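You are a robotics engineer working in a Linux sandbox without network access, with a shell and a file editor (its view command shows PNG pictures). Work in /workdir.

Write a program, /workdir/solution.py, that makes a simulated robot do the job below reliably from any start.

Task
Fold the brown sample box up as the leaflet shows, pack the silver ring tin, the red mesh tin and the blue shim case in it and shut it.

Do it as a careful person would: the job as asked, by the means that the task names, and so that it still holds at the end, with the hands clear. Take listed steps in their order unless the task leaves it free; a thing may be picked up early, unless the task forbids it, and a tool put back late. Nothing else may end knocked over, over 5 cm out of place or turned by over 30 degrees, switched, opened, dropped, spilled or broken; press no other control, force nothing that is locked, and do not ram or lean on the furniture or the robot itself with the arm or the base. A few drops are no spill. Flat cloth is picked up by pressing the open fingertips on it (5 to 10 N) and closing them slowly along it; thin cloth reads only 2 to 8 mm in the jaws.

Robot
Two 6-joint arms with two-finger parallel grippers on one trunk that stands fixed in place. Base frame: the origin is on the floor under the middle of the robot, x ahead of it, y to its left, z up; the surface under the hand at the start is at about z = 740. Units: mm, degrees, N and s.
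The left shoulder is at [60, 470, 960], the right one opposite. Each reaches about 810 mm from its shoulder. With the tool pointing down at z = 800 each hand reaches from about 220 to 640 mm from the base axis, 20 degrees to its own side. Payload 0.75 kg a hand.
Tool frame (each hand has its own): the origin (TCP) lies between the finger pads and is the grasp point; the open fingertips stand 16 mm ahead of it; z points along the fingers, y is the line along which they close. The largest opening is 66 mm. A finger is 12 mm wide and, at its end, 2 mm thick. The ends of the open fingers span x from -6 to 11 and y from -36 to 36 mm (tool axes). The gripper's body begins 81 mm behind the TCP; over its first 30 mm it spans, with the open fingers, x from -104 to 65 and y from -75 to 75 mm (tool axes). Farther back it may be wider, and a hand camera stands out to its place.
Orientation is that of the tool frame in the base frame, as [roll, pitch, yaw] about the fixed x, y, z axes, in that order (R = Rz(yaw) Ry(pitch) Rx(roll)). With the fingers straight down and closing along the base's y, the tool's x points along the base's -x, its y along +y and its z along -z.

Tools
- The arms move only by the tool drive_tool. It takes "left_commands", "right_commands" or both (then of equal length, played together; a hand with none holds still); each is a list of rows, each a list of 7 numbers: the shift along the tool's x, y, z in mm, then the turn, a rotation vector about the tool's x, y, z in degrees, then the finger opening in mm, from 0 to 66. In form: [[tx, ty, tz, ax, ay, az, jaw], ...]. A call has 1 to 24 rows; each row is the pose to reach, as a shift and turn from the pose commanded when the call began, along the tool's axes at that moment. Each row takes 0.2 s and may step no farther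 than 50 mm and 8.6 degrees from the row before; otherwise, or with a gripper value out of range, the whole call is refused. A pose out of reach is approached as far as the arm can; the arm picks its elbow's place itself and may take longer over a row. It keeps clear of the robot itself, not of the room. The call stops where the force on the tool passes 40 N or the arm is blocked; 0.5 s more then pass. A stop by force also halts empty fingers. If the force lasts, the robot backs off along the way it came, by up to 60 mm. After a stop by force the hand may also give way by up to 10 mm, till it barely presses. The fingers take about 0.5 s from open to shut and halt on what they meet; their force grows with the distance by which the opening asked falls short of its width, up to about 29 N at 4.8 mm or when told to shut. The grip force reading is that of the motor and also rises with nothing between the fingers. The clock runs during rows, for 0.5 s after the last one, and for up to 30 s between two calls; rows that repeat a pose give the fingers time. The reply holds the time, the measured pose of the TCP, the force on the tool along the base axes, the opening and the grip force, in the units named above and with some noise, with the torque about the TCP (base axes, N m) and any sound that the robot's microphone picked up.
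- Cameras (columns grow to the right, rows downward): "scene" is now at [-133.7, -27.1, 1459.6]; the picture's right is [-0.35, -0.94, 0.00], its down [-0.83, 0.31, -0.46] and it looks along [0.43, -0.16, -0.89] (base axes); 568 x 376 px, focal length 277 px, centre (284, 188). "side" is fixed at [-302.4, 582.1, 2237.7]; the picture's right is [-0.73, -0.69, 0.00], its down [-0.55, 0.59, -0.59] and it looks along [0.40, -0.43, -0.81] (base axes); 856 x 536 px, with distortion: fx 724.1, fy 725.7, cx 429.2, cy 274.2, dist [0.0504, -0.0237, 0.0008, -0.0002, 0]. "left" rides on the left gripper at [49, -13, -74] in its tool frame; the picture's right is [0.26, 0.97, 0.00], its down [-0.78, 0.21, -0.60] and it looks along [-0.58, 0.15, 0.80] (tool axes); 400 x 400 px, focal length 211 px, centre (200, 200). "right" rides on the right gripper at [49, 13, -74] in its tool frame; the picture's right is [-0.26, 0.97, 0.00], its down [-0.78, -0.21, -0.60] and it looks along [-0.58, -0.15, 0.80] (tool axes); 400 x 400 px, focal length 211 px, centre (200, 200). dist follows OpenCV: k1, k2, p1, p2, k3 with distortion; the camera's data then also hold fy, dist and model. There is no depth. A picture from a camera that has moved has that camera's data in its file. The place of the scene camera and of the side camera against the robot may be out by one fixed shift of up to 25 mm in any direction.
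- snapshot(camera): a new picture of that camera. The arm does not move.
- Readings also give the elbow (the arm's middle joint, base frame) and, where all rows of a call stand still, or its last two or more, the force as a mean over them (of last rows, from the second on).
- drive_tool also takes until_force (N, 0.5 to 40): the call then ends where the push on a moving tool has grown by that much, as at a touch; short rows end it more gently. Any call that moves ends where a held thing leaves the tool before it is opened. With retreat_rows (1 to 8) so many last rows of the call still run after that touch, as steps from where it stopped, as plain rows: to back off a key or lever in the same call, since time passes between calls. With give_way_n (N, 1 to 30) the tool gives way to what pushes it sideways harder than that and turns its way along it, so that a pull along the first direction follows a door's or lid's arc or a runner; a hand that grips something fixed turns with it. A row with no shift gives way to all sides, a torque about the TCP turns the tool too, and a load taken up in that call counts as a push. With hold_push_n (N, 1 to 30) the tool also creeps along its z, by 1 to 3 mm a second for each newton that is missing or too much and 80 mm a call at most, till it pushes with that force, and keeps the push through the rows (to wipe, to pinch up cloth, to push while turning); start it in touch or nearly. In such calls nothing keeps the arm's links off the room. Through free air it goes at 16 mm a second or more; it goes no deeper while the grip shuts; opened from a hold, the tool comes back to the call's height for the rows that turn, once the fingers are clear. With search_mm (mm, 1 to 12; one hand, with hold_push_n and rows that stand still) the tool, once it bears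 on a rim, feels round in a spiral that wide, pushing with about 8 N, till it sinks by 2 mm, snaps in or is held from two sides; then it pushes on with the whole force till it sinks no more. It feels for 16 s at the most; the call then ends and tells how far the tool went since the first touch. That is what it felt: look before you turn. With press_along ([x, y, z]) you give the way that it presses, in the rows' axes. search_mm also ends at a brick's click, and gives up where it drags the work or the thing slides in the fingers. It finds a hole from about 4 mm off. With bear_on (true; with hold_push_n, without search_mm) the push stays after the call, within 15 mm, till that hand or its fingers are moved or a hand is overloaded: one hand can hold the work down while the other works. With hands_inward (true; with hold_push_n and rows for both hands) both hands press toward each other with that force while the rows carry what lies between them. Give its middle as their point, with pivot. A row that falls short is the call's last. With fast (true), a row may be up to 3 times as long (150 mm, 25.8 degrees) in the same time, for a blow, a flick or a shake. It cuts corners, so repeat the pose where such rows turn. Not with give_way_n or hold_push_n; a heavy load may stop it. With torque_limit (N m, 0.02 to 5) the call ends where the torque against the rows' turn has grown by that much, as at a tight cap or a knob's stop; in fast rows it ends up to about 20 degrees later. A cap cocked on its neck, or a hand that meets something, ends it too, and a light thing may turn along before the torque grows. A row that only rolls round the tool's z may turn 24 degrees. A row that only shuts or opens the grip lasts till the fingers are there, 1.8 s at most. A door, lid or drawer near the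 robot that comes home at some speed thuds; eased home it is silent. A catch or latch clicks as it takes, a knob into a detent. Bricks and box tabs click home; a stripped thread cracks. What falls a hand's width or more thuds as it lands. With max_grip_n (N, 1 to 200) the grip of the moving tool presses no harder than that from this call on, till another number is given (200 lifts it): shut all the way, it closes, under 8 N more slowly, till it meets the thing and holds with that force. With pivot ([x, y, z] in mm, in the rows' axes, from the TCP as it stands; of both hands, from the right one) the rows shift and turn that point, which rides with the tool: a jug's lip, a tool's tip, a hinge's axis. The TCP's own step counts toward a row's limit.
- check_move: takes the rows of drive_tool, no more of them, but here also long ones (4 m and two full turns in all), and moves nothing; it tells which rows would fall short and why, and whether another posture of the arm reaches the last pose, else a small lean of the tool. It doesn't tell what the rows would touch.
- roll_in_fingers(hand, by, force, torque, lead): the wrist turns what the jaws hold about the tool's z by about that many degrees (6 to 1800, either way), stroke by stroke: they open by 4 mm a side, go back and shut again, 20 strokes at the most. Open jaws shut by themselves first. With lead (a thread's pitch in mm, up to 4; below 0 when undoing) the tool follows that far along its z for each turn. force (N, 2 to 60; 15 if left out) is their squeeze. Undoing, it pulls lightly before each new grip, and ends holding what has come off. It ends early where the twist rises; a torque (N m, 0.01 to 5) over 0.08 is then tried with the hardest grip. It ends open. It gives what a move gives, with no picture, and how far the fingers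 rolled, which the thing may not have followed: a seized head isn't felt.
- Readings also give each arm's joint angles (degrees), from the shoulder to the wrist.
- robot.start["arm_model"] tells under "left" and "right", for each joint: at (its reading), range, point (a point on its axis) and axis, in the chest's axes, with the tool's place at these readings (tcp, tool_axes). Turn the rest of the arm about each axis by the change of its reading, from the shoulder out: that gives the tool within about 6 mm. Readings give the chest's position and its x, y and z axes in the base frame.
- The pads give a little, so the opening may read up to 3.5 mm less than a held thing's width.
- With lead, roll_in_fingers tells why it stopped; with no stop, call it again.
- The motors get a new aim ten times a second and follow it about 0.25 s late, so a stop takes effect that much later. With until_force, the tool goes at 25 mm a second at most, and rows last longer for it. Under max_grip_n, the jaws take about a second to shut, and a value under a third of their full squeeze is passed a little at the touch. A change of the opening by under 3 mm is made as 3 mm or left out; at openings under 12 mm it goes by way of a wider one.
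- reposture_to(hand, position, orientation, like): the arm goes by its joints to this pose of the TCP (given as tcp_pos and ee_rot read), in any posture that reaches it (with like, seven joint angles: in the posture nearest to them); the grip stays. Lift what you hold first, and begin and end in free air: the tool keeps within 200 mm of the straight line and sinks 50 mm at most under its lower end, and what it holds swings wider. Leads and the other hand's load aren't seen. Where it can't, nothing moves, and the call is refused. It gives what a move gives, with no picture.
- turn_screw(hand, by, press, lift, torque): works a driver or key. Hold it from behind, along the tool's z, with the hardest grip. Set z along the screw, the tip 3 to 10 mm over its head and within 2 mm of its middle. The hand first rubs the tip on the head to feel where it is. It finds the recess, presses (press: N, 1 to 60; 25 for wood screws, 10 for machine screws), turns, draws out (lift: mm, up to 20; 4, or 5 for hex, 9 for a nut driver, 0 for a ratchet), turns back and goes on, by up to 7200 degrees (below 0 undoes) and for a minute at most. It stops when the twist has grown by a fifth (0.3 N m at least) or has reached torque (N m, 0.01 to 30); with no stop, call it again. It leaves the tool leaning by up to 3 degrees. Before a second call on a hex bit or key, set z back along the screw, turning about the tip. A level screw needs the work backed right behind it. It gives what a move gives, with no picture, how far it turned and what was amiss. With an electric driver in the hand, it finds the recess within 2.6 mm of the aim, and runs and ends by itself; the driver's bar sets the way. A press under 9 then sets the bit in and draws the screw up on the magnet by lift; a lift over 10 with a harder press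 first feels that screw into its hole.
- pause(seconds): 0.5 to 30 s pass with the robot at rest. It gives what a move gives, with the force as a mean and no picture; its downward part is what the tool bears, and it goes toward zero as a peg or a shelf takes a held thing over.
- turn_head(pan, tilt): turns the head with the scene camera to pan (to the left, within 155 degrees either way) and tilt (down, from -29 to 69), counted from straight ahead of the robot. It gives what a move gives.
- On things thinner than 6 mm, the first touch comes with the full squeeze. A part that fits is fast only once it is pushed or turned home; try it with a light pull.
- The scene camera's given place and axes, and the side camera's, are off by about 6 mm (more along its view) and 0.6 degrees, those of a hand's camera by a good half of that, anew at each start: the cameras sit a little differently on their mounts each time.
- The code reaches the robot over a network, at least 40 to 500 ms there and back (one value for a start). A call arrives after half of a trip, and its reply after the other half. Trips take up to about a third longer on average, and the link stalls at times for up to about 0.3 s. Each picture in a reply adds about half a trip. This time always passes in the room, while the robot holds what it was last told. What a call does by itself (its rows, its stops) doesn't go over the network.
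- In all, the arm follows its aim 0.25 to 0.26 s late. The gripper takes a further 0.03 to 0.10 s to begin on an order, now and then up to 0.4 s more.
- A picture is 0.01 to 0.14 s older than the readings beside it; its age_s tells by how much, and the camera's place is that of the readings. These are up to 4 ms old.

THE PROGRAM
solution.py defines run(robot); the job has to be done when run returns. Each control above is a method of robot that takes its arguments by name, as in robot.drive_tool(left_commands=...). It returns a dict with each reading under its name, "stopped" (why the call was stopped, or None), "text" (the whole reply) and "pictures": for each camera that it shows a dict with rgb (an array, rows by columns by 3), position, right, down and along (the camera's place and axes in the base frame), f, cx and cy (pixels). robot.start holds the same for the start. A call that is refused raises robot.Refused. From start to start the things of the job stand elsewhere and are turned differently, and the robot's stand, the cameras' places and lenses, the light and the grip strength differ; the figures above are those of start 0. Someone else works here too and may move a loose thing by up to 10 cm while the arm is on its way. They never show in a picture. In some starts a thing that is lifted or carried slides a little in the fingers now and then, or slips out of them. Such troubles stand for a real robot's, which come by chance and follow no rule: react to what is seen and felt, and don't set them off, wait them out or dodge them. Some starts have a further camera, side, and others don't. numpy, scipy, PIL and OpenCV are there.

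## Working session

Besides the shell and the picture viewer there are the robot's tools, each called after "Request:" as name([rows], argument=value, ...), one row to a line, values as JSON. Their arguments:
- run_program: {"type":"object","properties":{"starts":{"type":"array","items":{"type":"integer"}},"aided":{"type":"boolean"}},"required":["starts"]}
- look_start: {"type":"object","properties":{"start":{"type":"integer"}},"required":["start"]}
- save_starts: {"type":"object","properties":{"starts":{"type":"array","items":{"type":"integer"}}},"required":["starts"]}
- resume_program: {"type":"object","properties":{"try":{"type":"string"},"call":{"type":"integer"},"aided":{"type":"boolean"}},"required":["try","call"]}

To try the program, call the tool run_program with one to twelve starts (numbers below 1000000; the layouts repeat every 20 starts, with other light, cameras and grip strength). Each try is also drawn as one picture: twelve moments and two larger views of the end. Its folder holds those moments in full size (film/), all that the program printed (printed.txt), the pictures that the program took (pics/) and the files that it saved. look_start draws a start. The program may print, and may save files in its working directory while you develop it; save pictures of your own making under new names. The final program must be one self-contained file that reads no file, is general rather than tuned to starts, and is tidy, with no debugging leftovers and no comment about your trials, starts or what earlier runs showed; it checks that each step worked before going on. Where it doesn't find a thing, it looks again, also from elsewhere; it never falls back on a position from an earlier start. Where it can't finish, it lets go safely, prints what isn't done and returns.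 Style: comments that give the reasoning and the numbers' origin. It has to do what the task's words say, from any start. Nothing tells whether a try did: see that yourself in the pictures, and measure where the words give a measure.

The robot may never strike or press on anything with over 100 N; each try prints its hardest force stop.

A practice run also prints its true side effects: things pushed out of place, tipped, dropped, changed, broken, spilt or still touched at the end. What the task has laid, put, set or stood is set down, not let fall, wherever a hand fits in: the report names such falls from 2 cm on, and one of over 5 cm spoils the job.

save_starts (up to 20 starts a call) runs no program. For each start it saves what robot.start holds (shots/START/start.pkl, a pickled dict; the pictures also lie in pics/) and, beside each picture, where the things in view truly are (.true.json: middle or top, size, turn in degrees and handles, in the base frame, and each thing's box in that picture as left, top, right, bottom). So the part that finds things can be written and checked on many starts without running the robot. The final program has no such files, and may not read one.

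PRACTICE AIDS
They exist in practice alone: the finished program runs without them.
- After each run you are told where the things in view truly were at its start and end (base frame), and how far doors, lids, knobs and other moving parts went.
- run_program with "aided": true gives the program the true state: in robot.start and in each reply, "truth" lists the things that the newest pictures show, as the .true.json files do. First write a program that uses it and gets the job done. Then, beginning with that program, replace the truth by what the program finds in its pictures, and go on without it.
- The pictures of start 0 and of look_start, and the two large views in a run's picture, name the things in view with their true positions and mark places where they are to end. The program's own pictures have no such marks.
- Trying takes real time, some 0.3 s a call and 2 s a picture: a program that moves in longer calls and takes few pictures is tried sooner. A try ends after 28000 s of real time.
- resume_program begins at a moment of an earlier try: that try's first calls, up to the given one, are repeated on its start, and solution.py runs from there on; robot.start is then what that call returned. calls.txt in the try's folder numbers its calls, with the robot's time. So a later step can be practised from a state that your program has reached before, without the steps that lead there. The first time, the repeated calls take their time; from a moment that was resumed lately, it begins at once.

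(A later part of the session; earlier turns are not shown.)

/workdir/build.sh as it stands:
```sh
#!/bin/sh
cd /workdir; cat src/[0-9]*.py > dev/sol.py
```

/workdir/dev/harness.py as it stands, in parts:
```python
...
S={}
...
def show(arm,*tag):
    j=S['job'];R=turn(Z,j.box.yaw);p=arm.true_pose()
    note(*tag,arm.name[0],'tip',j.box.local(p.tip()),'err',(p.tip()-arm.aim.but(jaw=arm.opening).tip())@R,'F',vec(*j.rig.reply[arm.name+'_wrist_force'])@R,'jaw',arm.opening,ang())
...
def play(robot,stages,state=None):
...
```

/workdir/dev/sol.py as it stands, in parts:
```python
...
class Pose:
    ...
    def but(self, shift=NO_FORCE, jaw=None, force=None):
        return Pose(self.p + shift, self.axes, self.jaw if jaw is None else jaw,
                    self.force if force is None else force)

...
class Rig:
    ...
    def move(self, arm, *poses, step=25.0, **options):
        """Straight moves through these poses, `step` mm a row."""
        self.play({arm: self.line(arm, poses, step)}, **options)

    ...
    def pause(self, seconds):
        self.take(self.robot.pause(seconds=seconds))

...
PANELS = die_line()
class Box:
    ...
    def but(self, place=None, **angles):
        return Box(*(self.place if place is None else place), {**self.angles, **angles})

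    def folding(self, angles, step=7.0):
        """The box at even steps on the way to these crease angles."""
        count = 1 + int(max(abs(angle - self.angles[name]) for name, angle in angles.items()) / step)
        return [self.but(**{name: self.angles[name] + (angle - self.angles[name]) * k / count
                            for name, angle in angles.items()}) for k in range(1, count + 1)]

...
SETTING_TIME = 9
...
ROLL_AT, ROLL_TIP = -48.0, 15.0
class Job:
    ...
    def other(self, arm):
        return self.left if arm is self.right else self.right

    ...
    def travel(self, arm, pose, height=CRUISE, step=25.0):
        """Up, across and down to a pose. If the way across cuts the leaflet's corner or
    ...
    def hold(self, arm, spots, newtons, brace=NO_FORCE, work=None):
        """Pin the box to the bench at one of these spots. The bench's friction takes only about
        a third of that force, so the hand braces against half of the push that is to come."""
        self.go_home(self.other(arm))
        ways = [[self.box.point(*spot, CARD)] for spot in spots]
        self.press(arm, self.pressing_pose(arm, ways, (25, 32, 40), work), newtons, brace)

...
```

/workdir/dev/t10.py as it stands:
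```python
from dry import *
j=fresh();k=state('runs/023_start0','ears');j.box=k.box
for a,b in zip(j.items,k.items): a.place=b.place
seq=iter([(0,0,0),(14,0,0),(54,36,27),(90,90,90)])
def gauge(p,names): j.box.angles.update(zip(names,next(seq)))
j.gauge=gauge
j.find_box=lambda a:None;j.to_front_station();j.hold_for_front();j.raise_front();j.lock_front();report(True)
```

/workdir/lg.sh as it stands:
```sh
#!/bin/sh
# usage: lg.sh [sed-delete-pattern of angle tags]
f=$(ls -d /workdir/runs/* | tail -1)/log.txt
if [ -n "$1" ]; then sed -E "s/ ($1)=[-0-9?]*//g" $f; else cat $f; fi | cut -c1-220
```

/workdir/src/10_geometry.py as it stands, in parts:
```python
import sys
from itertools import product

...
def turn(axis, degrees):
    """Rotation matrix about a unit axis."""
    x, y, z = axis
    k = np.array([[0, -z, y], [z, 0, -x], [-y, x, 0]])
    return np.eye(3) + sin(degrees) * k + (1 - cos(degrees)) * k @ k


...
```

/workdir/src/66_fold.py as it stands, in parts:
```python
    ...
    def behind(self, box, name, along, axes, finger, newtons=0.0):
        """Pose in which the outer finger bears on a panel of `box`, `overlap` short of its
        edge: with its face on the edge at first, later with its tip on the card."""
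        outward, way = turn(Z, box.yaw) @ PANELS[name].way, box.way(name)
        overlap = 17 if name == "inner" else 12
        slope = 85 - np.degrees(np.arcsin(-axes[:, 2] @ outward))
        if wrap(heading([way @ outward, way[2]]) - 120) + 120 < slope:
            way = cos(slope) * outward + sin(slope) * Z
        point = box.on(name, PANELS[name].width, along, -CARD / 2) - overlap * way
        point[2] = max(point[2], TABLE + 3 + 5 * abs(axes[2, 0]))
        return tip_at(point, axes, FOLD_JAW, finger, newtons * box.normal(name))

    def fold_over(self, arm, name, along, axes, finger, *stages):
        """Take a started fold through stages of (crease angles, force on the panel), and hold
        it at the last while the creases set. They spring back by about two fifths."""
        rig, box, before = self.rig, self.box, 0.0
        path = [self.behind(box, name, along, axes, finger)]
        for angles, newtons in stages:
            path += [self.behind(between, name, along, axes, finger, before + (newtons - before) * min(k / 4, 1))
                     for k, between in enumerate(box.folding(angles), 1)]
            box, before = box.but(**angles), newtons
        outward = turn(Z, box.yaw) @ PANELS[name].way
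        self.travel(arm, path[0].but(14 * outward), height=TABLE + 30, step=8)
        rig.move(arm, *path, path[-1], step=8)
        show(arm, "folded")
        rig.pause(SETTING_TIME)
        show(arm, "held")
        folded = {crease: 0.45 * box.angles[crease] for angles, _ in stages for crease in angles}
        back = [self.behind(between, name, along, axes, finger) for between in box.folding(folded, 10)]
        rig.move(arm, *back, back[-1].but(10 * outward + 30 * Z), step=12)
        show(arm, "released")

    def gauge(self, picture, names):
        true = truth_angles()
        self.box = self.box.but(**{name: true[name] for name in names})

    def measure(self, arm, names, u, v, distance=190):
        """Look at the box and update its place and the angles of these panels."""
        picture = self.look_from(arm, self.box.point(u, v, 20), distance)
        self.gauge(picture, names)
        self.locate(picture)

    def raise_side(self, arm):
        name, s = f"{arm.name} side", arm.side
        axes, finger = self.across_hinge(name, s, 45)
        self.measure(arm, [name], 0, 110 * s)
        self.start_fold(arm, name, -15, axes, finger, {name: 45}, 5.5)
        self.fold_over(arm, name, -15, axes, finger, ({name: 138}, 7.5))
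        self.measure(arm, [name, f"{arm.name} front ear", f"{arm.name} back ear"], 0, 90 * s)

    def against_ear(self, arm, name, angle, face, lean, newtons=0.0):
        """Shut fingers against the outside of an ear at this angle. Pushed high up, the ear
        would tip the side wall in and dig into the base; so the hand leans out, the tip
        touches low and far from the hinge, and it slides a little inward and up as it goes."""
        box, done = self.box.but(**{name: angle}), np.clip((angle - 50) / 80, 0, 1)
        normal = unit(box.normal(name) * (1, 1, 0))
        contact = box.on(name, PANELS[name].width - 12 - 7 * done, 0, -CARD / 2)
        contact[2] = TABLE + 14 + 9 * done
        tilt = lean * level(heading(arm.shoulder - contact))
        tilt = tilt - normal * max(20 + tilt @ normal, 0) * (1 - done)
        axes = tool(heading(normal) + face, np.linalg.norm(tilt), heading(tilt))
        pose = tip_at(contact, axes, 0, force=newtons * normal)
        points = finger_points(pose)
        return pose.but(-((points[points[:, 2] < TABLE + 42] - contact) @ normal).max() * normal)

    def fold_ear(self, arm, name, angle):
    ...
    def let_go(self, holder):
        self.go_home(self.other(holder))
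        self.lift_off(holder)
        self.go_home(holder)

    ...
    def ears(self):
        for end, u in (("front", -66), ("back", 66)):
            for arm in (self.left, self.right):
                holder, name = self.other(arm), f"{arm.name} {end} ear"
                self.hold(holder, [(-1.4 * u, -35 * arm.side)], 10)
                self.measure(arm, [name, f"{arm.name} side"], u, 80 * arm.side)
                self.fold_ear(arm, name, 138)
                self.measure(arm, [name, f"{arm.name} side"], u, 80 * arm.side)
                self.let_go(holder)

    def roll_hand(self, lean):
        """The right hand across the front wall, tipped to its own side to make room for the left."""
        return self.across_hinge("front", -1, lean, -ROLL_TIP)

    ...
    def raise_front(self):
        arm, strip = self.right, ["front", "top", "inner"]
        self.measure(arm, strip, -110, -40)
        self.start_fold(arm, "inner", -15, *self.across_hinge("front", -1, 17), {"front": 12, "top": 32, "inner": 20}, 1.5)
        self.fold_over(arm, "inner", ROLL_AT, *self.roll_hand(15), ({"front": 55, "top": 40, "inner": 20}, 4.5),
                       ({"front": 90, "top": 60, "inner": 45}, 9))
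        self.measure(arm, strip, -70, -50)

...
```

```bash
cd /workdir && ./lg.sh 'lbe|rbe'
```

```text
[234] locate [-0.3 -0.3 -0. ] [445.6 -39.1  14.4] 0.99 142 T[442, -40, 741] 14 t0 lfe=88 ls=74 rfe=83 rs=76
[238] bench r tip [-145.6  -16.1    7.8] err [-1.7 -1.1  3.4] F [-4.6 -5.8 14.3] jaw 40.0 T[441, -40, 741] 14 t0 lfe=88 ls=74 rfe=83 rs=76
[239] kinked r tip [-125.2  -13.8   47. ] err [-10.8   1.2 -10.6] F [-12.9  -0.8  -0.2] jaw 41.2 T[442, -39, 741] 15 t0 front=10 inner=14 lfe=88 ls=74 rfe=83 rs=76 top=19
[241] let go r tip [-153.6  -14.9   56.4] err [ 0.3  0.1 -1.3] F [ 5.5  5.4 -3.4] jaw 39.8 T[442, -39, 741] 15 t0 lfe=88 ls=74 rfe=83 rs=76 top=7
[244] bench r tip [-144.   -14.4    7.8] err [-0.2  0.6  3.4] F [-3.3 -2.5 12. ] jaw 40.2 T[442, -39, 741] 15 t0 lfe=88 ls=74 rfe=83 rs=76 top=7
[245] kinked r tip [-113.2  -22.    48.5] err [ 1.2 -7.  -9.1] F [-5.5 -0.  -3.6] jaw 40.2 T[443, -39, 741] 15 t0 front=23 inner=9 lfe=88 ls=74 rfe=83 rs=76 top=21
[247] let go r tip [-154.   -15.1   56.8] err [-0.1 -0.1 -0.7] F [ 6.   5.9 -3.6] jaw 39.8 T[442, -39, 741] 15 t0 front=8 lfe=88 ls=74 rfe=83 rs=76 top=9
[251] folded r tip [-25.2 -48.5  52.9] err [-7.1  0.9  5.4] F [-11.1  -6.4  21.9] jaw 41.0 T[442, -38, 741] 15 t0 front=108 lfe=154 ls=67 rfe=154 rs=67 top=55
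[252] held r tip [-21.5 -48.1  51.4] err [-3.4  1.3  3.9] F [-5.  -2.9 17.3] jaw 40.7 T[442, -38, 741] 15 t0 front=113 lfe=150 ls=57 rfe=150 rs=57 top=51
[253] released r tip [-97.5 -49.3  96.9] err [-0.  0.  0.] F [ 7.2  3.2 -3.2] jaw 39.8 T[442, -38, 741] 15 t0 front=66 lfe=91 ls=69 rfe=90 rs=69 top=27
[256] locate [0.1 2.  1.4] [445.7 -37.2  15.8] 0.99 179 T[442, -39, 741] 15 t0 front=66 lfe=91 ls=69 rfe=90 rs=69 top=27
[256] === saved raise_front call 256 t 767.4 T[442, -39, 741] 15 t0 front=66 lfe=91 ls=69 rfe=90 rs=69 top=27
[259] roll 0 18.29 r tip [-84.  -46.7  75.5] err [2.  0.4 1.7] F [-7.2 -3.1  2. ] jaw 27.9 T[441, -39, 741] 15 t0 front=80 lfe=91 ls=69 rfe=90 rs=69 top=27
[260] roll 2 36.09 r tip [-65.6 -48.8  62.8] err [ 3.4 -2.1  0.1] F [-7.4 -2.9  3.6] jaw 41.7 T[441, -39, 741] 15 t0 front=96 inner=5 lfe=109 ls=71 rfe=109 rs=71 top=39
[261] roll 4 45.39 r tip [-57.4 -48.9  51.1] err [-1.7 -2.3  6.6] F [-17.5  -8.5  21.8] jaw 44.7 T[441, -39, 741] 15 t0 front=98 inner=15 lfe=124 ls=75 rfe=126 rs=74 top=52
[262]   !! drive_tool ['stopped in row 2 (right hand): the force on the tool passed its limit at 40 N (the readings are from after the stop); the commanded pose is now the me']
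[262]  last):
  File "/workdir/dev/harness.py", line 55, in play
    else: eval('j.'+st+('' if '(' in st else '()'),{**vars(sol),'j':j});save(''.join(c for c in st if c.isalnum() or c=='_'))
          ~~~~^^^^^^^^^^^^^^^^^^^^^^^^^^^^^^^^^^^^^^^^^^^^^^^^^^^^^^^^^
  File "<string>", line 1, in <module>
  File "/workdir/dev/sol.py", line 1394, in lock_front
    rig.move(arm, *path[k:k + 2], step=6, max_grip_n=200)
    ~~~~~~~~^^^^^^^^^^^^^^^^^^^^^^^^^^^^^^^^^^^^^^^^^^^^^
  File "/workdir/dev/sol.py", line 332, in move
    self.play({arm: self.line(arm, poses, step)}, **options)
    ~~~~~~~~~^^^^^^^^^^^^^^^^^^^^^^^^^^^^^^^^^^^^^^^^^^^^^^^
  File "/workdir/dev/sol.py", line 320, in play
    raise Stopped(self.reply["stopped"])
sol.Stopped: stopped in row 2 (right hand): the force on the tool passed its limit at 40 N (the readings are from after the stop); the commanded pose is now the measured one

[262] T[442, -38, 741] 16 t0 front=97 inner=14 lfe=126 ls=76 rfe=128 rs=75 top=56
```

```bash
cd /workdir
python3 - <<'E'
s=open('src/66_fold.py').read()
a=s.index('    def fold_over');b=s.index('    def gauge')
s=s[:a]+'''    def fold_over(self, arm, name, along, hand, stages, seconds=SETTING_TIME):
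        """Take a started fold through stages of (crease angles, force on the panel, the hand's
        lean), and hold it at the last while the creases set. They spring back by two fifths."""
        rig, box, (_, newtons, lean) = self.rig, self.box, stages[0]
        path = [self.behind(box, name, along, *hand(lean))]
        for angles, next_newtons, next_lean in stages[1:]:
            steps = box.folding(angles)
            path += [self.behind(between, name, along, *hand(lean + (next_lean - lean) * k / len(steps)),
                                 newtons + (next_newtons - newtons) * min(k / 4, 1)) for k, between in enumerate(steps, 1)]
            box, newtons, lean = steps[-1], next_newtons, next_lean
        outward = turn(Z, box.yaw) @ PANELS[name].way
        self.travel(arm, path[0].but(14 * outward), height=path[0].p[2] + 30, step=8)
        if S.get("stepwise"):
            for k in range(0, len(path), 2):
                rig.move(arm, *path[k:k + 2], step=8)
                show(arm, k)
        else:
            rig.move(arm, *path, path[-1], step=8)
        show(arm, "folded")
        rig.pause(seconds)
        show(arm, "held")
        folded = {crease: max(0.45 * box.angles[crease], self.box.angles[crease] - 5) for crease in stages[-1][0]}
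        back = [self.behind(between, name, along, *hand(lean)) for between in box.folding(folded, 10)]
        rig.move(arm, *back, back[-1].but(10 * outward + 30 * Z), step=12)
        show(arm, "released")

'''+s[b:]
s=s.replace('''        self.fold_over(arm, name, -15, axes, finger, ({name: 138}, 7.5))
''','''        self.fold_over(arm, name, -15, partial(self.across_hinge, name, s), [({}, 0, 45), ({name: 143}, 9, 45)])
''')
s=s.replace('''        self.fold_over(arm, "inner", ROLL_AT, *self.roll_hand(15), ({"front": 55, "top": 40, "inner": 20}, 4.5),
                       ({"front": 90, "top": 60, "inner": 45}, 9))
''','''        self.fold_over(arm, "inner", ROLL_AT, self.roll_hand, [
            ({}, 0, 15), ({"front": 22, "top": 35, "inner": 8}, 5, 3), ({"front": 28, "top": 65, "inner": 12}, 7, -8),
            ({"front": 25, "top": 90, "inner": 35}, 8, 0)])
''')
s=s.replace('overlap = 17 if name == "inner" else 12','overlap = 14 if name == "inner" else 12')
s=s.replace('''    def against_ear(''','''    def straighten_side(self, arm):
        """Folding the ears pushes the side out, which lifts them; a nudge stands it up again."""
        name = f"{arm.name} side"
        self.fold_over(arm, name, -15, partial(self.across_hinge, name, arm.side), [({}, 0, 35), ({name: 95}, 3.5, 35)], 2)

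    def against_ear(''')
s=s.replace('''                self.fold_ear(arm, name, 138)
''','''                self.fold_ear(arm, name, 138)
                if end == "back":
                    self.straighten_side(arm)
''')
open('src/66_fold.py','w').write(s)
s=open('src/10_geometry.py').read()
s=s.replace("from itertools","from functools import partial\nfrom itertools")
open('src/10_geometry.py','w').write(s)
E
./build.sh;  python3 dev/t10.py | tail -7
cat > solution.py <<'E'
import sys; sys.path.insert(0,'/workdir/dev')
from harness import *
def straight(j):
    for arm in j.rig.arms:
        j.hold(j.other(arm),[(-92,-35*arm.side)],10);j.straighten_side(arm);j.measure(arm,[arm.name+' side'],0,80*arm.side);j.let_go(j.other(arm))
def sw(j): S['stepwise']=1
def run(robot): play(robot,[straight,'to_front_station','hold_for_front',sw,'raise_front'],'/workdir/runs/023_start0/state_ears.pkl')
E
```

```text
measure>look_from>travel r                                             [ 34.  53. 103. 159.  30.]
start_fold:inner>kink:inner>travel r                                   [12. 55. 87. 86. 10.]
start_fold:inner>kink:inner r                                          [10. 67. 76. 75. 10.]
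fold_over:inner>travel r                                               [  7. 105.  78.  71.  20.]
fold_over:inner r                                                      [ 8. 44. 75. 71. 30.]
travel r                                                               [ 22.  53.  91. 131.  30.]
 r                                                                     [22. 39. 25. 80. 30.]
```

Request:
resume_program(try="runs/023_start0", call=217, aided=true)

```text
start 0: the program ran to its end; ended at 860 s after 73 calls; force stops 0; side effects: sample box is still touched; picture: runs/029_start0/film.png
truly, at the start (base frame, mm): brown sample box middle [336.0, -141.0, 741.0], turned -76.0 degrees; silver ring tin middle [269.0, 116.0, 749.0], turned -93.0 degrees; brown sample box inside top [338.0, -141.0, 743.0], turned -76.0 degrees; red mesh tin middle [301.0, -361.0, 749.0], turned -104.0 degrees; blue shim case middle [430.0, 79.0, 749.0], turned -66.0 degrees; brown sample box left back ear middle [398.0, -10.0, 741.0], turned to 0.0 degrees (shut 90.0, open 0.0); brown sample box left side middle [310.0, -31.0, 741.0], turned to 0.0 degrees (shut 90.0, open 0.0); brown sample box left lid wing middle [486.0, 1.0, 741.0], turned to 0.0 degrees (shut 90.0, open 0.0); brown sample box left front ear middle [220.0, -53.0, 741.0], turned to -0.0 degrees (shut 90.0, open 0.0); brown sample box back wall middle [425.0, -120.0, 741.0], turned to -0.0 degrees (shut 90.0, open 0.0); brown sample box right side middle [363.0, -251.0, 741.0], turned to 0.0 degrees (shut 90.0, open 0.0); brown sample box right back ear middle [450.0, -230.0, 741.0], turned to 0.0 degrees (shut 90.0, open 0.0); brown sample box lid middle [508.0, -100.0, 741.0], turned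 to -0.0 degrees (shut 90.0, open 0.0); brown sample box right front ear middle [272.0, -273.0, 741.0], turned to -0.0 degrees (shut 90.0, open 0.0); brown sample box front wall middle [248.0, -162.0, 741.0], turned to -0.0 degrees (shut 90.0, open 0.0); brown sample box wall top middle [224.0, -168.0, 741.0], turned to -0.0 degrees (shut 90.0, open 0.0)
truly, at the end (base frame, mm): brown sample box middle [444.0, -39.0, 741.0], turned -75.0 degrees; silver ring tin middle [255.0, 152.0, 749.0], turned -48.0 degrees; brown sample box inside top [445.0, -38.0, 743.0], turned -75.0 degrees; red mesh tin middle [301.0, -361.0, 749.0], turned -104.0 degrees; blue shim case middle [345.0, 144.0, 749.0], turned -91.0 degrees; brown sample box left side middle [419.0, 51.0, 763.0], turned to 85.5 degrees (shut 90.0, open 0.0); brown sample box left back ear middle [491.0, 46.0, 765.0], turned to 84.2 degrees (shut 90.0, open 0.0); brown sample box left front ear middle [362.0, 8.0, 765.0], turned to 88.2 degrees (shut 90.0, open 0.0); brown sample box back wall middle [531.0, -14.0, 742.0], turned to 0.0 degrees (shut 90.0, open 0.0); brown sample box inner wall middle [330.0, -70.0, 793.0], turned to 1.4 degrees (shut 90.0, open 0.0); brown sample box right front ear middle [395.0, -122.0, 766.0], turned to 83.3 degrees (shut 90.0, open 0.0); brown sample box front wall middle [362.0, -61.0, 756.0], turned to 42.4 degrees (shut 90.0, open 0.0); brown sample box wall top middle [344.0, -66.0, 773.0], turned to 10.1 degrees (shut 90.0, open 0.0); brown sample box right side middle [469.0, -129.0, 763.0], turned to 83.5 degrees (shut 90.0, open 0.0); brown sample box right back ear middle [528.0, -88.0, 765.0], turned to 84.2 degrees (shut 90.0, open 0.0); brown sample box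 lid middle [614.0, 8.0, 742.0], turned to -0.0 degrees (shut 90.0, open 0.0)
truly, parts that move: brown sample box left back ear turns from 90 (shut) to 0 (open) degrees: 0 at the start, 0 to 84.3 on the way, 84.2 at the end; brown sample box left side turns from 90 (shut) to 0 (open) degrees: 0 at the start, 0 to 92.1 on the way, 85.5 at the end; brown sample box left lid wing turns from 90 (shut) to 0 (open) degrees: 0 at the start, 0 to 0 on the way, 0 at the end; brown sample box left front ear turns from 90 (shut) to 0 (open) degrees: -0 at the start, -0 to 88.3 on the way, 88.2 at the end; brown sample box back wall turns from 90 (shut) to 0 (open) degrees: -0 at the start, -0.1 to -0 on the way, 0 at the end; brown sample box right side turns from 90 (shut) to 0 (open) degrees: 0 at the start, 0 to 92.1 on the way, 83.5 at the end; brown sample box right back ear turns from 90 (shut) to 0 (open) degrees: 0 at the start, 0 to 84.3 on the way, 84.2 at the end; brown sample box lid turns from 90 (shut) to 0 (open) degrees: -0 at the start, -0 to -0 on the way, -0 at the end
```

```bash
cd /workdir && ./lg.sh 'lbe|rbe'
```

```text
[221] folded l tip [-13.4  75.5  44.3] err [1.6 1.6 0.6] F [-7.6 12.6  3.6] jaw 41.2 T[416, -45, 742] 1 t0 lfe=88 ls=92 rfe=83 rs=76
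[222] held l tip [-12.9  75.2  44.3] err [2.1 1.3 0.6] F [-6.1 12.4  3.1] jaw 41.2 T[416, -46, 742] 1 t0 lfe=88 ls=92 rfe=83 rs=76
[223] released l tip [-14.6  97.5  70.5] err [ 0.4 -0.1 -0.6] F [ 6.  -6.5 -3.7] jaw 40.5 T[416, -46, 742] 1 t0 lfe=88 ls=86 rfe=83 rs=76
[225] locate [ 3.   0.3 -0.5] [420.3 -44.6   1.7] 0.98 153 T[416, -46, 742] 1 t0 lfe=88 ls=86 rfe=83 rs=76
[233] folded r tip [-15.  -74.3  44.5] err [ 0.  -0.4  0.8] F [-6.4 -7.2  2.7] jaw 40.3 T[417, -45, 742] 1 t0 lfe=88 ls=86 rfe=83 rs=92
[234] held r tip [-14.8 -73.9  44.5] err [0.2 0.  0.8] F [-6.6 -7.6  2.8] jaw 40.5 T[417, -44, 742] 1 t0 lfe=88 ls=86 rfe=83 rs=92
[235] released r tip [-15.  -96.4  70.1] err [-0.   0.3 -1.4] F [ 7.   4.7 -5.4] jaw 40.0 T[417, -44, 742] 1 t0 lfe=88 ls=86 rfe=83 rs=85
[237] locate [-0.5  1.1 -0.1] [419.8 -43.5   1.6] 0.99 201 T[417, -44, 742] 1 t0 lfe=88 ls=86 rfe=83 rs=85
[240] === saved straight call 240 t 716.9 T[416, -44, 742] 1 t0 lfe=88 ls=86 rfe=83 rs=85
[245] slid l tip [55.4 55.2  3.3] err [ 8.2  6.9 -0.6] F [-9.   5.5  6. ] jaw 0.0 T[444, -41, 741] 13 t0 lfe=88 ls=86 rfe=83 rs=85
[245] slid r tip [-90.  -83.5   3.5] err [ 5.1 -2.4 -0.4] F [-4.9 -0.5  5.7] jaw 0.0 T[444, -41, 741] 13 t0 lfe=88 ls=86 rfe=83 rs=85
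[250] locate [ 4.8  2.  -2.1] [447.8 -40.   13.9] 1.0 142 T[444, -41, 742] 13 t0 lfe=88 ls=86 rfe=83 rs=85
[250] === saved to_front_station call 250 t 747.8 T[444, -41, 742] 13 t0 lfe=88 ls=86 rfe=83 rs=85
[251] choose pressing_pose 9.76 [25, 25, 90]
[254] === saved hold_for_front call 254 t 763.6 T[444, -41, 741] 13 t0 lfe=88 ls=86 rfe=83 rs=85
[254] === saved sw call 254 t 763.6 T[444, -41, 741] 13 t0 lfe=88 ls=86 rfe=83 rs=85
[256] locate [-1.6  0.3  0.1] [446.2 -39.7  13.9] 0.99 145 T[443, -41, 741] 14 t0 lfe=88 ls=86 rfe=83 rs=85
[260] bench r tip [-143.6  -14.9    7.7] err [0.3 0.1 3.2] F [-5.9 -5.   9.2] jaw 40.5 T[442, -41, 741] 14 t0 lfe=88 ls=86 rfe=83 rs=85
[261] kinked r tip [-124.8  -15.3   46.4] err [-10.4  -0.3 -11. ] F [-13.7  -2.3  -1.1] jaw 41.4 T[445, -39, 741] 15 t0 front=12 inner=14 lfe=88 ls=86 rfe=83 rs=85 top=15
[263] let go r tip [-153.5  -14.5   56.2] err [ 0.4  0.5 -1.2] F [ 6.2  6.2 -3.3] jaw 40.0 T[445, -39, 741] 15 t0 lfe=88 ls=86 rfe=83 rs=85 top=3
[267] bench r tip [-142.7  -14.6    7.8] err [1.1 0.4 3.4] F [-7.5 -6.  11.8] jaw 40.5 T[444, -39, 741] 15 t0 lfe=88 ls=86 rfe=83 rs=85 top=3
[268] kinked r tip [-122.7  -15.2   46.4] err [ -8.3  -0.2 -11.1] F [-10.1  -0.5  -0.8] jaw 41.2 T[445, -38, 741] 15 t0 front=13 inner=13 lfe=88 ls=86 rfe=83 rs=85 top=19
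[270] let go r tip [-154.   -15.4   56.1] err [-0.1 -0.4 -1.4] F [ 5.3  6.2 -3.7] jaw 40.0 T[445, -38, 741] 15 t0 front=2 lfe=88 ls=86 rfe=83 rs=85 top=8
[273] bench r tip [-143.9  -15.5    7.7] err [-0.  -0.5  3.3] F [-3.5 -1.6  9.6] jaw 40.0 T[445, -38, 741] 15 t0 front=2 lfe=88 ls=86 rfe=83 rs=85 top=8
[274] kinked r tip [-112.4  -24.3   46.1] err [  2.   -9.3 -11.5] F [-4.  -0.3 -4.7] jaw 40.3 T[445, -38, 741] 15 t0 front=24 inner=7 lfe=88 ls=86 rfe=83 rs=85 top=18
[276] let go r tip [-154.3  -15.7   56.2] err [-0.4 -0.7 -1.3] F [ 4.8  5.7 -3.5] jaw 40.0 T[445, -38, 741] 15 t0 front=9 lfe=88 ls=86 rfe=83 rs=85 top=9
[279] 0 r tip [-133.6  -48.7   24.2] err [-2.   0.4 -0.4] F [-3.3 -1.3 -5.2] jaw 40.3 T[444, -38, 741] 15 t0 front=12 lfe=88 ls=86 rfe=83 rs=85 top=10
[280] 2 r tip [-116.5  -45.6   46. ] err [2.3 2.9 3.7] F [-11.   -4.4   2.9] jaw 40.6 T[444, -38, 741] 15 t0 front=24 inner=8 lfe=88 ls=86 rfe=83 rs=85 top=19
[281] 4 r tip [-94.6 -45.8  58.1] err [9.5 2.3 6.3] F [-10.4  -1.2   2.3] jaw 40.5 T[444, -38, 741] 15 t0 front=38 inner=11 lfe=88 ls=86 rfe=83 rs=85 top=23
[282] 6 r tip [-78.5 -48.3  59.1] err [12.6 -0.7  4.4] F [-10.1  -2.5   1.7] jaw 40.5 T[444, -38, 741] 15 t0 front=53 inner=9 lfe=88 ls=86 rfe=83 rs=85 top=21
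[283] 8 r tip [-69.1 -49.6  56.8] err [11.6 -2.3  2.4] F [-12.   -3.3   2.2] jaw 40.5 T[444, -38, 741] 15 t0 front=62 inner=7 lfe=88 ls=86 rfe=85 rs=84 top=19
[284] 10 r tip [-59.  -51.3  52.1] err [10.3 -3.7  2.1] F [3.3 3.1 0.8] jaw 40.5 T[444, -38, 741] 15 t0 front=73 inner=4 lfe=88 ls=86 rfe=87 rs=84 top=15
[285] 12 r tip [-56.5 -51.6  42.3] err [ 4.  -3.6  0.6] F [3.  1.9 0.6] jaw 40.5 T[444, -38, 741] 15 t0 front=76 lfe=88 ls=86 rfe=87 rs=84 top=12
[285] folded r tip [-56.5 -51.6  42.3] err [ 4.  -3.6  0.6] F [3.  1.9 0.6] jaw 40.5 T[444, -38, 741] 15 t0 front=76 lfe=88 ls=86 rfe=87 rs=84 top=12
[286] held r tip [-57.3 -51.7  41.5] err [ 3.2 -3.7 -0.2] F [0.7 1.2 0.6] jaw 40.5 T[444, -38, 741] 15 t0 front=76 lfe=88 ls=86 rfe=87 rs=84 top=12
[287] released r tip [-122.1  -48.2   70. ] err [-0.1 -0.2 -0.6] F [ 8.   3.3 -4.4] jaw 40.0 T[444, -38, 741] 15 t0 front=42 lfe=88 ls=86 rfe=83 rs=84 top=10
[290] locate [2.1 2.4 2.1] [448.3 -37.3  16. ] 0.97 153 T[444, -39, 741] 15 t0 front=42 lfe=88 ls=86 rfe=83 rs=84 top=10
[290] === saved raise_front call 290 t 859.8 T[444, -39, 741] 15 t0 front=42 lfe=88 ls=86 rfe=83 rs=84 top=10
```

```bash
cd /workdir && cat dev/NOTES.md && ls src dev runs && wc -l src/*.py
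```

```text
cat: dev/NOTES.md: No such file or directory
```

```bash
cd /workdir && cat src/10_*.py src/20_*.py
```

```text
import sys
from functools import partial
from itertools import product

import cv2
import numpy as np
from scipy.ndimage import map_coordinates
from scipy.spatial import cKDTree
from scipy.spatial.transform import Rotation


class Trouble(Exception):
    """A step could not be done or did not take."""


class Stopped(Trouble):
    """The robot ended a move early."""


# ---------------------------------------------------------------- geometry

def vec(*values):
    return np.array(values, float)


X, Y, Z = np.eye(3)
NO_FORCE = np.zeros(3)


def unit(v):
    return v / np.linalg.norm(v, axis=-1, keepdims=True)


def cos(degrees):
    return np.cos(np.radians(degrees))


def sin(degrees):
    return np.sin(np.radians(degrees))


def wrap(angle, period=360.0):
    return (angle + period / 2) % period - period / 2


def turn(axis, degrees):
    """Rotation matrix about a unit axis."""
    x, y, z = axis
    k = np.array([[0, -z, y], [z, 0, -x], [-y, x, 0]])
    return np.eye(3) + sin(degrees) * k + (1 - cos(degrees)) * k @ k


def from_rotvec(degrees):
    return Rotation.from_rotvec(degrees, degrees=True).as_matrix()


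def to_rotvec(matrix):
    return Rotation.from_matrix(matrix).as_rotvec(degrees=True)


def heading(v):
    return np.degrees(np.arctan2(v[1], v[0]))


def level(direction):
    """Horizontal unit vector with this heading."""
    return vec(cos(direction), sin(direction), 0)


def tool(yaw, lean=0.0, toward=0.0):
    """Fingers down, the camera looking along heading `yaw`; then the wrist is
    leant over by `lean` toward the heading `toward`."""
    return turn(level(toward + 90), lean) @ turn(Z, yaw) @ np.diag([-1.0, 1.0, -1.0])


def gauss_newton(residuals, start, rounds, weights=None):
    """Small least-squares solver; also gives the information matrix."""
    x = np.array(start, float)
    for _ in range(rounds):
        error = residuals(x)
        slope = np.array([(residuals(x + 1e-3 * d) - error) / 1e-3 for d in np.eye(len(x))]).T
        w = np.ones(len(error)) if weights is None else weights(error)
        information = slope.T @ (slope * w[:, None])
        x -= np.linalg.solve(information, slope.T @ (w * error))
    return x, information


# ---------------------------------------------------------------- the arms

# Link lengths and the upper arm's crank angle, from the robot's arm model.
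UPPER_ARM, FOREARM, HAND, CRANK = 305.9, 300.0, 199.8, 11.31
TIP = 16.0          # the fingertips stand this far ahead of the TCP
TIP_X = 3.5         # middle of the 10 mm wide fingertip, along the tool's x
OPEN = 66.0
# The joints are springs with friction. Stiffness (N m/rad), the lag that
# friction causes (degrees) and the sag (degrees per N m of weight) were
# identified from commanded against read joint angles.
STIFFNESS = vec(75, 265, 227, 78, 37, 10.4)
FRICTION_LAG = vec(0.24, 0.62, 0.46, 0.1, 0.08, 0.21)
SAG = vec(0, 0.147, 0.157, 0.3, 0.3, 0)


class Pose:
    """Where a hand is to be: TCP, axes, finger opening and the force it is to exert."""

    def __init__(self, p, axes, jaw=OPEN, force=NO_FORCE):
        self.p, self.axes, self.jaw, self.force = np.array(p, float), axes, jaw, force

    def but(self, shift=NO_FORCE, jaw=None, force=None):
        return Pose(self.p + shift, self.axes, self.jaw if jaw is None else jaw,
                    self.force if force is None else force)

    def at_height(self, z):
        return self.but(Z * (z - self.p[2]), force=NO_FORCE)

    def tip(self, finger=0):
        return self.p + self.axes @ vec(TIP_X, finger * self.jaw / 2, TIP)


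def tip_at(point, axes, jaw=OPEN, finger=0, force=NO_FORCE):
    """Pose that puts a fingertip (+1 or -1 along the tool's y; 0: midway) on a point."""
    return Pose(point - axes @ vec(TIP_X, finger * jaw / 2, TIP), axes, jaw, force)


class Arm:
    """Kinematics, calibration and command bookkeeping of one arm."""

    def __init__(self, name):
        self.name = name
        self.side = 1 if name == "left" else -1
        self.shoulder = vec(60, 470 * self.side, 960)
        self.offset = np.zeros(6)       # true minus read joint angles
        self.mount = np.zeros(6)        # the camera's shift and turn on its mount
        self.going = np.zeros(6)        # which way each joint last moved
        self.trim = np.zeros(6)         # correction learnt from the readings
        self.aim = self.joints = self.commanded = self.read = self.opening = None

    def forward(self, q):
        """TCP, tool axes and each joint's (point, axis)."""
        waist = turn(Z, q[0])
        elbow = self.shoulder + UPPER_ARM * waist @ vec(sin(q[1] + CRANK), 0, cos(q[1] + CRANK))
        fore = waist @ turn(Y, q[1] + q[2] - 90)
        wrist = elbow + FOREARM * fore[:, 0]
        rolled = fore @ turn(X, q[3])
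        hand = rolled @ turn(Y, q[4]) @ turn(X, q[5])
        axes = np.stack([-hand[:, 2], hand[:, 1], hand[:, 0]], 1)
        links = [(self.shoulder, Z), (self.shoulder, waist[:, 1]), (elbow, waist[:, 1]),
                 (wrist, fore[:, 0]), (wrist, rolled[:, 1]), (wrist, hand[:, 0])]
        return wrist + HAND * axes[:, 2], axes, links

    def inverse(self, p, axes):
        w = p - HAND * axes[:, 2] - self.shoulder
        d = min(np.linalg.norm(w), UPPER_ARM + FOREARM - 1e-6)
        rise = np.degrees(np.arctan2(w[2], np.hypot(w[0], w[1])))
        upper, lower = (np.degrees(np.arccos((a * a + d * d - b * b) / (2 * a * d)))
                        for a, b in ((UPPER_ARM, FOREARM), (FOREARM, UPPER_ARM)))
        shoulder, slope = 90 - rise - upper - CRANK, lower - rise
        fore = turn(Z, heading(w)) @ turn(Y, slope)
        z = fore.T @ axes[:, 2]
        roll, pitch = heading([-z[2], z[1]]), np.degrees(np.arccos(np.clip(z[0], -1, 1)))
        x = (fore @ turn(X, roll) @ turn(Y, pitch)).T @ axes[:, 0]
        return vec(heading(w), shoulder, slope + 90 - shoulder, roll, pitch, heading([-x[2], x[1]]))

    def bulk(self, pose):
        """Points over the hand and the forearm."""
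        links = self.forward(self.inverse(pose.p, pose.axes))[2]
        middle = np.linspace(links[2][0], links[3][0], 10)
        return np.vstack([hand_points(pose)] + [middle + 32 * side for side in (X, -X, Y, -Y, Z, -Z)])

    def weight_torque(self, q):
        """Torque of the links' weight on each joint (N m)."""
        _, axes, links = self.forward(q)
        elbow, wrist = links[2][0], links[3][0]
        masses = ((self.shoulder + 0.7 * (elbow - self.shoulder), 0.8, 2),
                  (elbow + 0.55 * (wrist - elbow), 0.73, 3), (wrist + 120 * axes[:, 2], 0.85, 6))
        torque = np.zeros(6)
        for centre, kg, borne_by in masses:
            for j, (point, axis) in enumerate(links[:borne_by]):
                lever = (centre - point) / 1000
                torque[j] += 9.81 * kg * (lever[0] * axis[1] - lever[1] * axis[0])
        return torque

    def reading_for(self, pose):
        """The joint readings at which the hand truly has this pose."""
        return self.inverse(pose.p, pose.axes) - self.offset

    def spare(self, pose):
        """Degrees left to the nearest joint limit, stretched elbow or straight wrist."""
        q = self.reading_for(pose)
        return min(68 - q[1], q[2] - 36, 172 - q[2], 150 - abs(q[3]), q[4] - 8, 122 - q[4], 168 - abs(q[5]))

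    def true_pose(self, read=None, offset=None):
        read = self.read if read is None else read
        offset = self.offset if offset is None else offset
        p, axes, _ = self.forward(read + offset)
        return Pose(p, axes, self.opening)

    def command_for(self, pose):
        """Next command: leads the aim by the sag, the friction's lag and the spring
        travel that the wanted force needs."""
        q = self.reading_for(pose)
        self.going = np.clip(self.going + (q - self.joints) / 0.15, -1, 1)
        self.trim = self.trim * np.exp(-np.abs(q - self.joints).max() / 12)
        self.joints = q
        tip = pose.tip()
        push = [np.cross(axis, tip - point) @ pose.force / 1000 for point, axis in self.forward(q)[2]]
        lead = -SAG * self.weight_torque(q) + FRICTION_LAG * self.going + np.degrees(push / STIFFNESS)
        return self.forward(q + lead + self.trim)[:2]

    def between(self, start, end, step):
        """Evenly spaced poses on the straight way to `end`, within the limits of a row."""
        spin = to_rotvec(start.axes.T @ end.axes)
        swing = np.abs(self.reading_for(end) - self.reading_for(start)).max()
        count = 1 + int(max(np.linalg.norm(end.p - start.p) / step, np.linalg.norm(spin) / 6.5, swing / 12,
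                            np.linalg.norm(end.force - start.force) / 3))
        return [Pose(start.p + (end.p - start.p) * f, start.axes @ from_rotvec(spin * f), end.jaw,
                     start.force + (end.force - start.force) * f) for f in np.arange(1, count + 1) / count]

    def swing(self, start, end):
        """Poses along the way by the joints, which never winds the wrist the wrong way round."""
        a, b = (self.inverse(pose.p, pose.axes) for pose in (start, end))
        count = 1 + int(max(np.abs(b - a).max() / 5, np.linalg.norm(end.p - start.p) / 30))
        return [Pose(*self.forward(a + (b - a) * f)[:2], end.jaw) for f in np.arange(1, count + 1) / count]

    def camera(self, pose=None, mount=None):
        """The hand camera for a true tool pose; its nominal mount is the task's."""
        pose = self.true_pose() if pose is None else pose
        mount = self.mount if mount is None else mount
        s = self.side
        axes = np.array([[0.2562 * s, -0.7757, -0.5769], [0.9666, 0.2056 * s, 0.1526 * s], [0, -0.5968, 0.8024]])
        return Camera(pose.p + pose.axes @ (vec(48.7, -12.8 * s, -73.8) + mount[:3]),
                      pose.axes @ from_rotvec(mount[3:]) @ axes)


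def finger_points(pose, fingers=(1, -1)):
    """Points along the four edges of the tapering fingers, which toe in by 5 degrees."""
    back = np.r_[0:40:2.0, 40:85:8.0]
    edges = [np.stack([x + flare * back, s * (pose.jaw / 2 + y + taper * back), TIP - back], 1)
             for s in fingers for x, flare in ((-1.6, -0.34), (8.5, 0.2)) for y, taper in ((0, 0.09), (2, 0.38))]
    return pose.p + np.vstack(edges) @ pose.axes.T


# Rail, the bracket on one side of it, the camera on the other, and the wrist (tool axes).
BODY = np.vstack([np.stack(np.meshgrid(*[np.linspace(a, b, 2 + int((b - a) / 18)) for a, b in block]), -1).reshape(-1, 3)
                  for block in (((-35, 30), (-75, 75), (-115, -81)), ((-104, -35), (-25, 25), (-135, -81)),
                                ((35, 65), (-28, 28), (-100, -70)), ((-35, 35), (-35, 35), (-225, -115)))])


def hand_points(pose):
    return np.vstack([finger_points(pose), pose.p + BODY @ pose.axes.T])


def gap(points, others):
    return cKDTree(points).query(others)[0].min()


def room_margin(arm, pose):
    """How far the hand and forearm keep off the robot's own overhanging base plate, the
    wall behind the bench and the corner of the bench where the leaflet leans."""
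    x, y, z = arm.bulk(pose).T
    plate = np.maximum(x - 178, z - 845)
    leaflet = np.max([y + 305, 410 + 0.3 * (z - TABLE) - x, z - 1005], 0)
    return np.min([plate, leaflet, 740 - x])


def clear_of_room(arm, pose, margin):
    return room_margin(arm, pose) > margin


class Rig:
    """Both arms on the robot: turns true poses into drive_tool rows."""

    def __init__(self, robot):
        self.robot = robot
        self.left, self.right = self.arms = Arm("left"), Arm("right")
        self.take(robot.start)
        for arm in self.arms:
            self.restart(arm)

    def take(self, reply):
        self.reply = reply
        for arm in self.arms:
            axes = Rotation.from_euler("xyz", reply[arm.name + "_ee_rot"], degrees=True).as_matrix()
            arm.read = arm.inverse(vec(*reply[arm.name + "_tcp_pos"]), axes)
            arm.opening = reply[arm.name + "_opening"]

    def restart(self, arm):
        """After a stop the robot counts its rows from the measured pose."""
        jaw = arm.opening if arm.aim is None else arm.aim.jaw
        arm.aim = arm.true_pose().but(jaw=min(jaw, OPEN))
        arm.joints, arm.commanded = arm.read, arm.forward(arm.read)[:2]

    def pin(self, arm, pose):
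        """Go to a pose given outright, so that the commanded pose is known exactly."""
        p, axes = arm.command_for(pose)
        self.take(self.robot.reposture_to(
            hand=arm.name, position=p.tolist(),
            orientation=Rotation.from_matrix(axes).as_euler("xyz", degrees=True).tolist()))
        arm.aim, arm.commanded = pose.but(jaw=arm.aim.jaw), (p, axes)

    def play(self, paths, **options):
        """Play one pose a row, for one or both arms."""
        for arm, path in paths.items():
            if min(map(arm.spare, path)) < -4:
                raise Trouble(f"a pose is out of the {arm.name} arm's reach")
        length = max(map(len, paths.values()))
        for first in range(0, length, 24):
            rows = {}
            for arm, path in paths.items():
                p0, axes0 = arm.commanded
                rows[arm.name + "_commands"] = arm_rows = []
                for k in range(first, min(first + 24, length)):
                    arm.aim = path[min(k, len(path) - 1)]
                    p, axes = arm.commanded = arm.command_for(arm.aim)
                    arm_rows.append([*(axes0.T @ (p - p0)).tolist(), *to_rotvec(axes0.T @ axes).tolist(),
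                                     float(np.clip(arm.aim.jaw, 0, OPEN))])
            self.take(self.robot.drive_tool(**rows, **options))
            if self.reply["stopped"]:
                for arm in paths:
                    self.restart(arm)
                raise Stopped(self.reply["stopped"])

    @staticmethod
    def line(arm, poses, step, start=None):
        path, last = [], start or arm.aim
        for pose in poses:
            path += arm.between(last, pose, step)
            last = pose
        return path

    def move(self, arm, *poses, step=25.0, **options):
        """Straight moves through these poses, `step` mm a row."""
        self.play({arm: self.line(arm, poses, step)}, **options)

    def settle(self, arm, tolerance=1.2):
        """In free air: correct the command if the readings show the hand off its aim. A joint
        that fell short is led farther; one that ran past is turned round against its friction."""
        for _ in range(2):
            if np.linalg.norm(arm.true_pose().tip() - arm.aim.but(jaw=arm.opening).tip()) < tolerance:
                return
            error = arm.joints - arm.read
            error[np.abs(error) < 0.1] = 0
            arm.trim = arm.trim + np.where(error * arm.going > 0, 0.7 * error, 0) * (1, 1, 1, 0.4, 1, 0.4)
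            arm.going = np.where(error != 0, np.sign(error), arm.going)
            self.play({arm: [arm.aim] * 2})

    def pause(self, seconds):
        self.take(self.robot.pause(seconds=seconds))

    def picture(self, arm):
        shot = self.robot.snapshot(camera=arm.name)["pictures"][arm.name]
        camera = arm.camera()
        camera.lens = shot["f"], shot["cx"], shot["cy"]
        return Picture(shot["rgb"], camera)

    def overview(self):
        shot = self.robot.snapshot(camera="scene")["pictures"]["scene"]
        axes = np.stack([shot["right"], shot["down"], shot["along"]], 1)
        return Picture(shot["rgb"], Camera(vec(*shot["position"]), axes, (shot["f"], shot["cx"], shot["cy"])))
```

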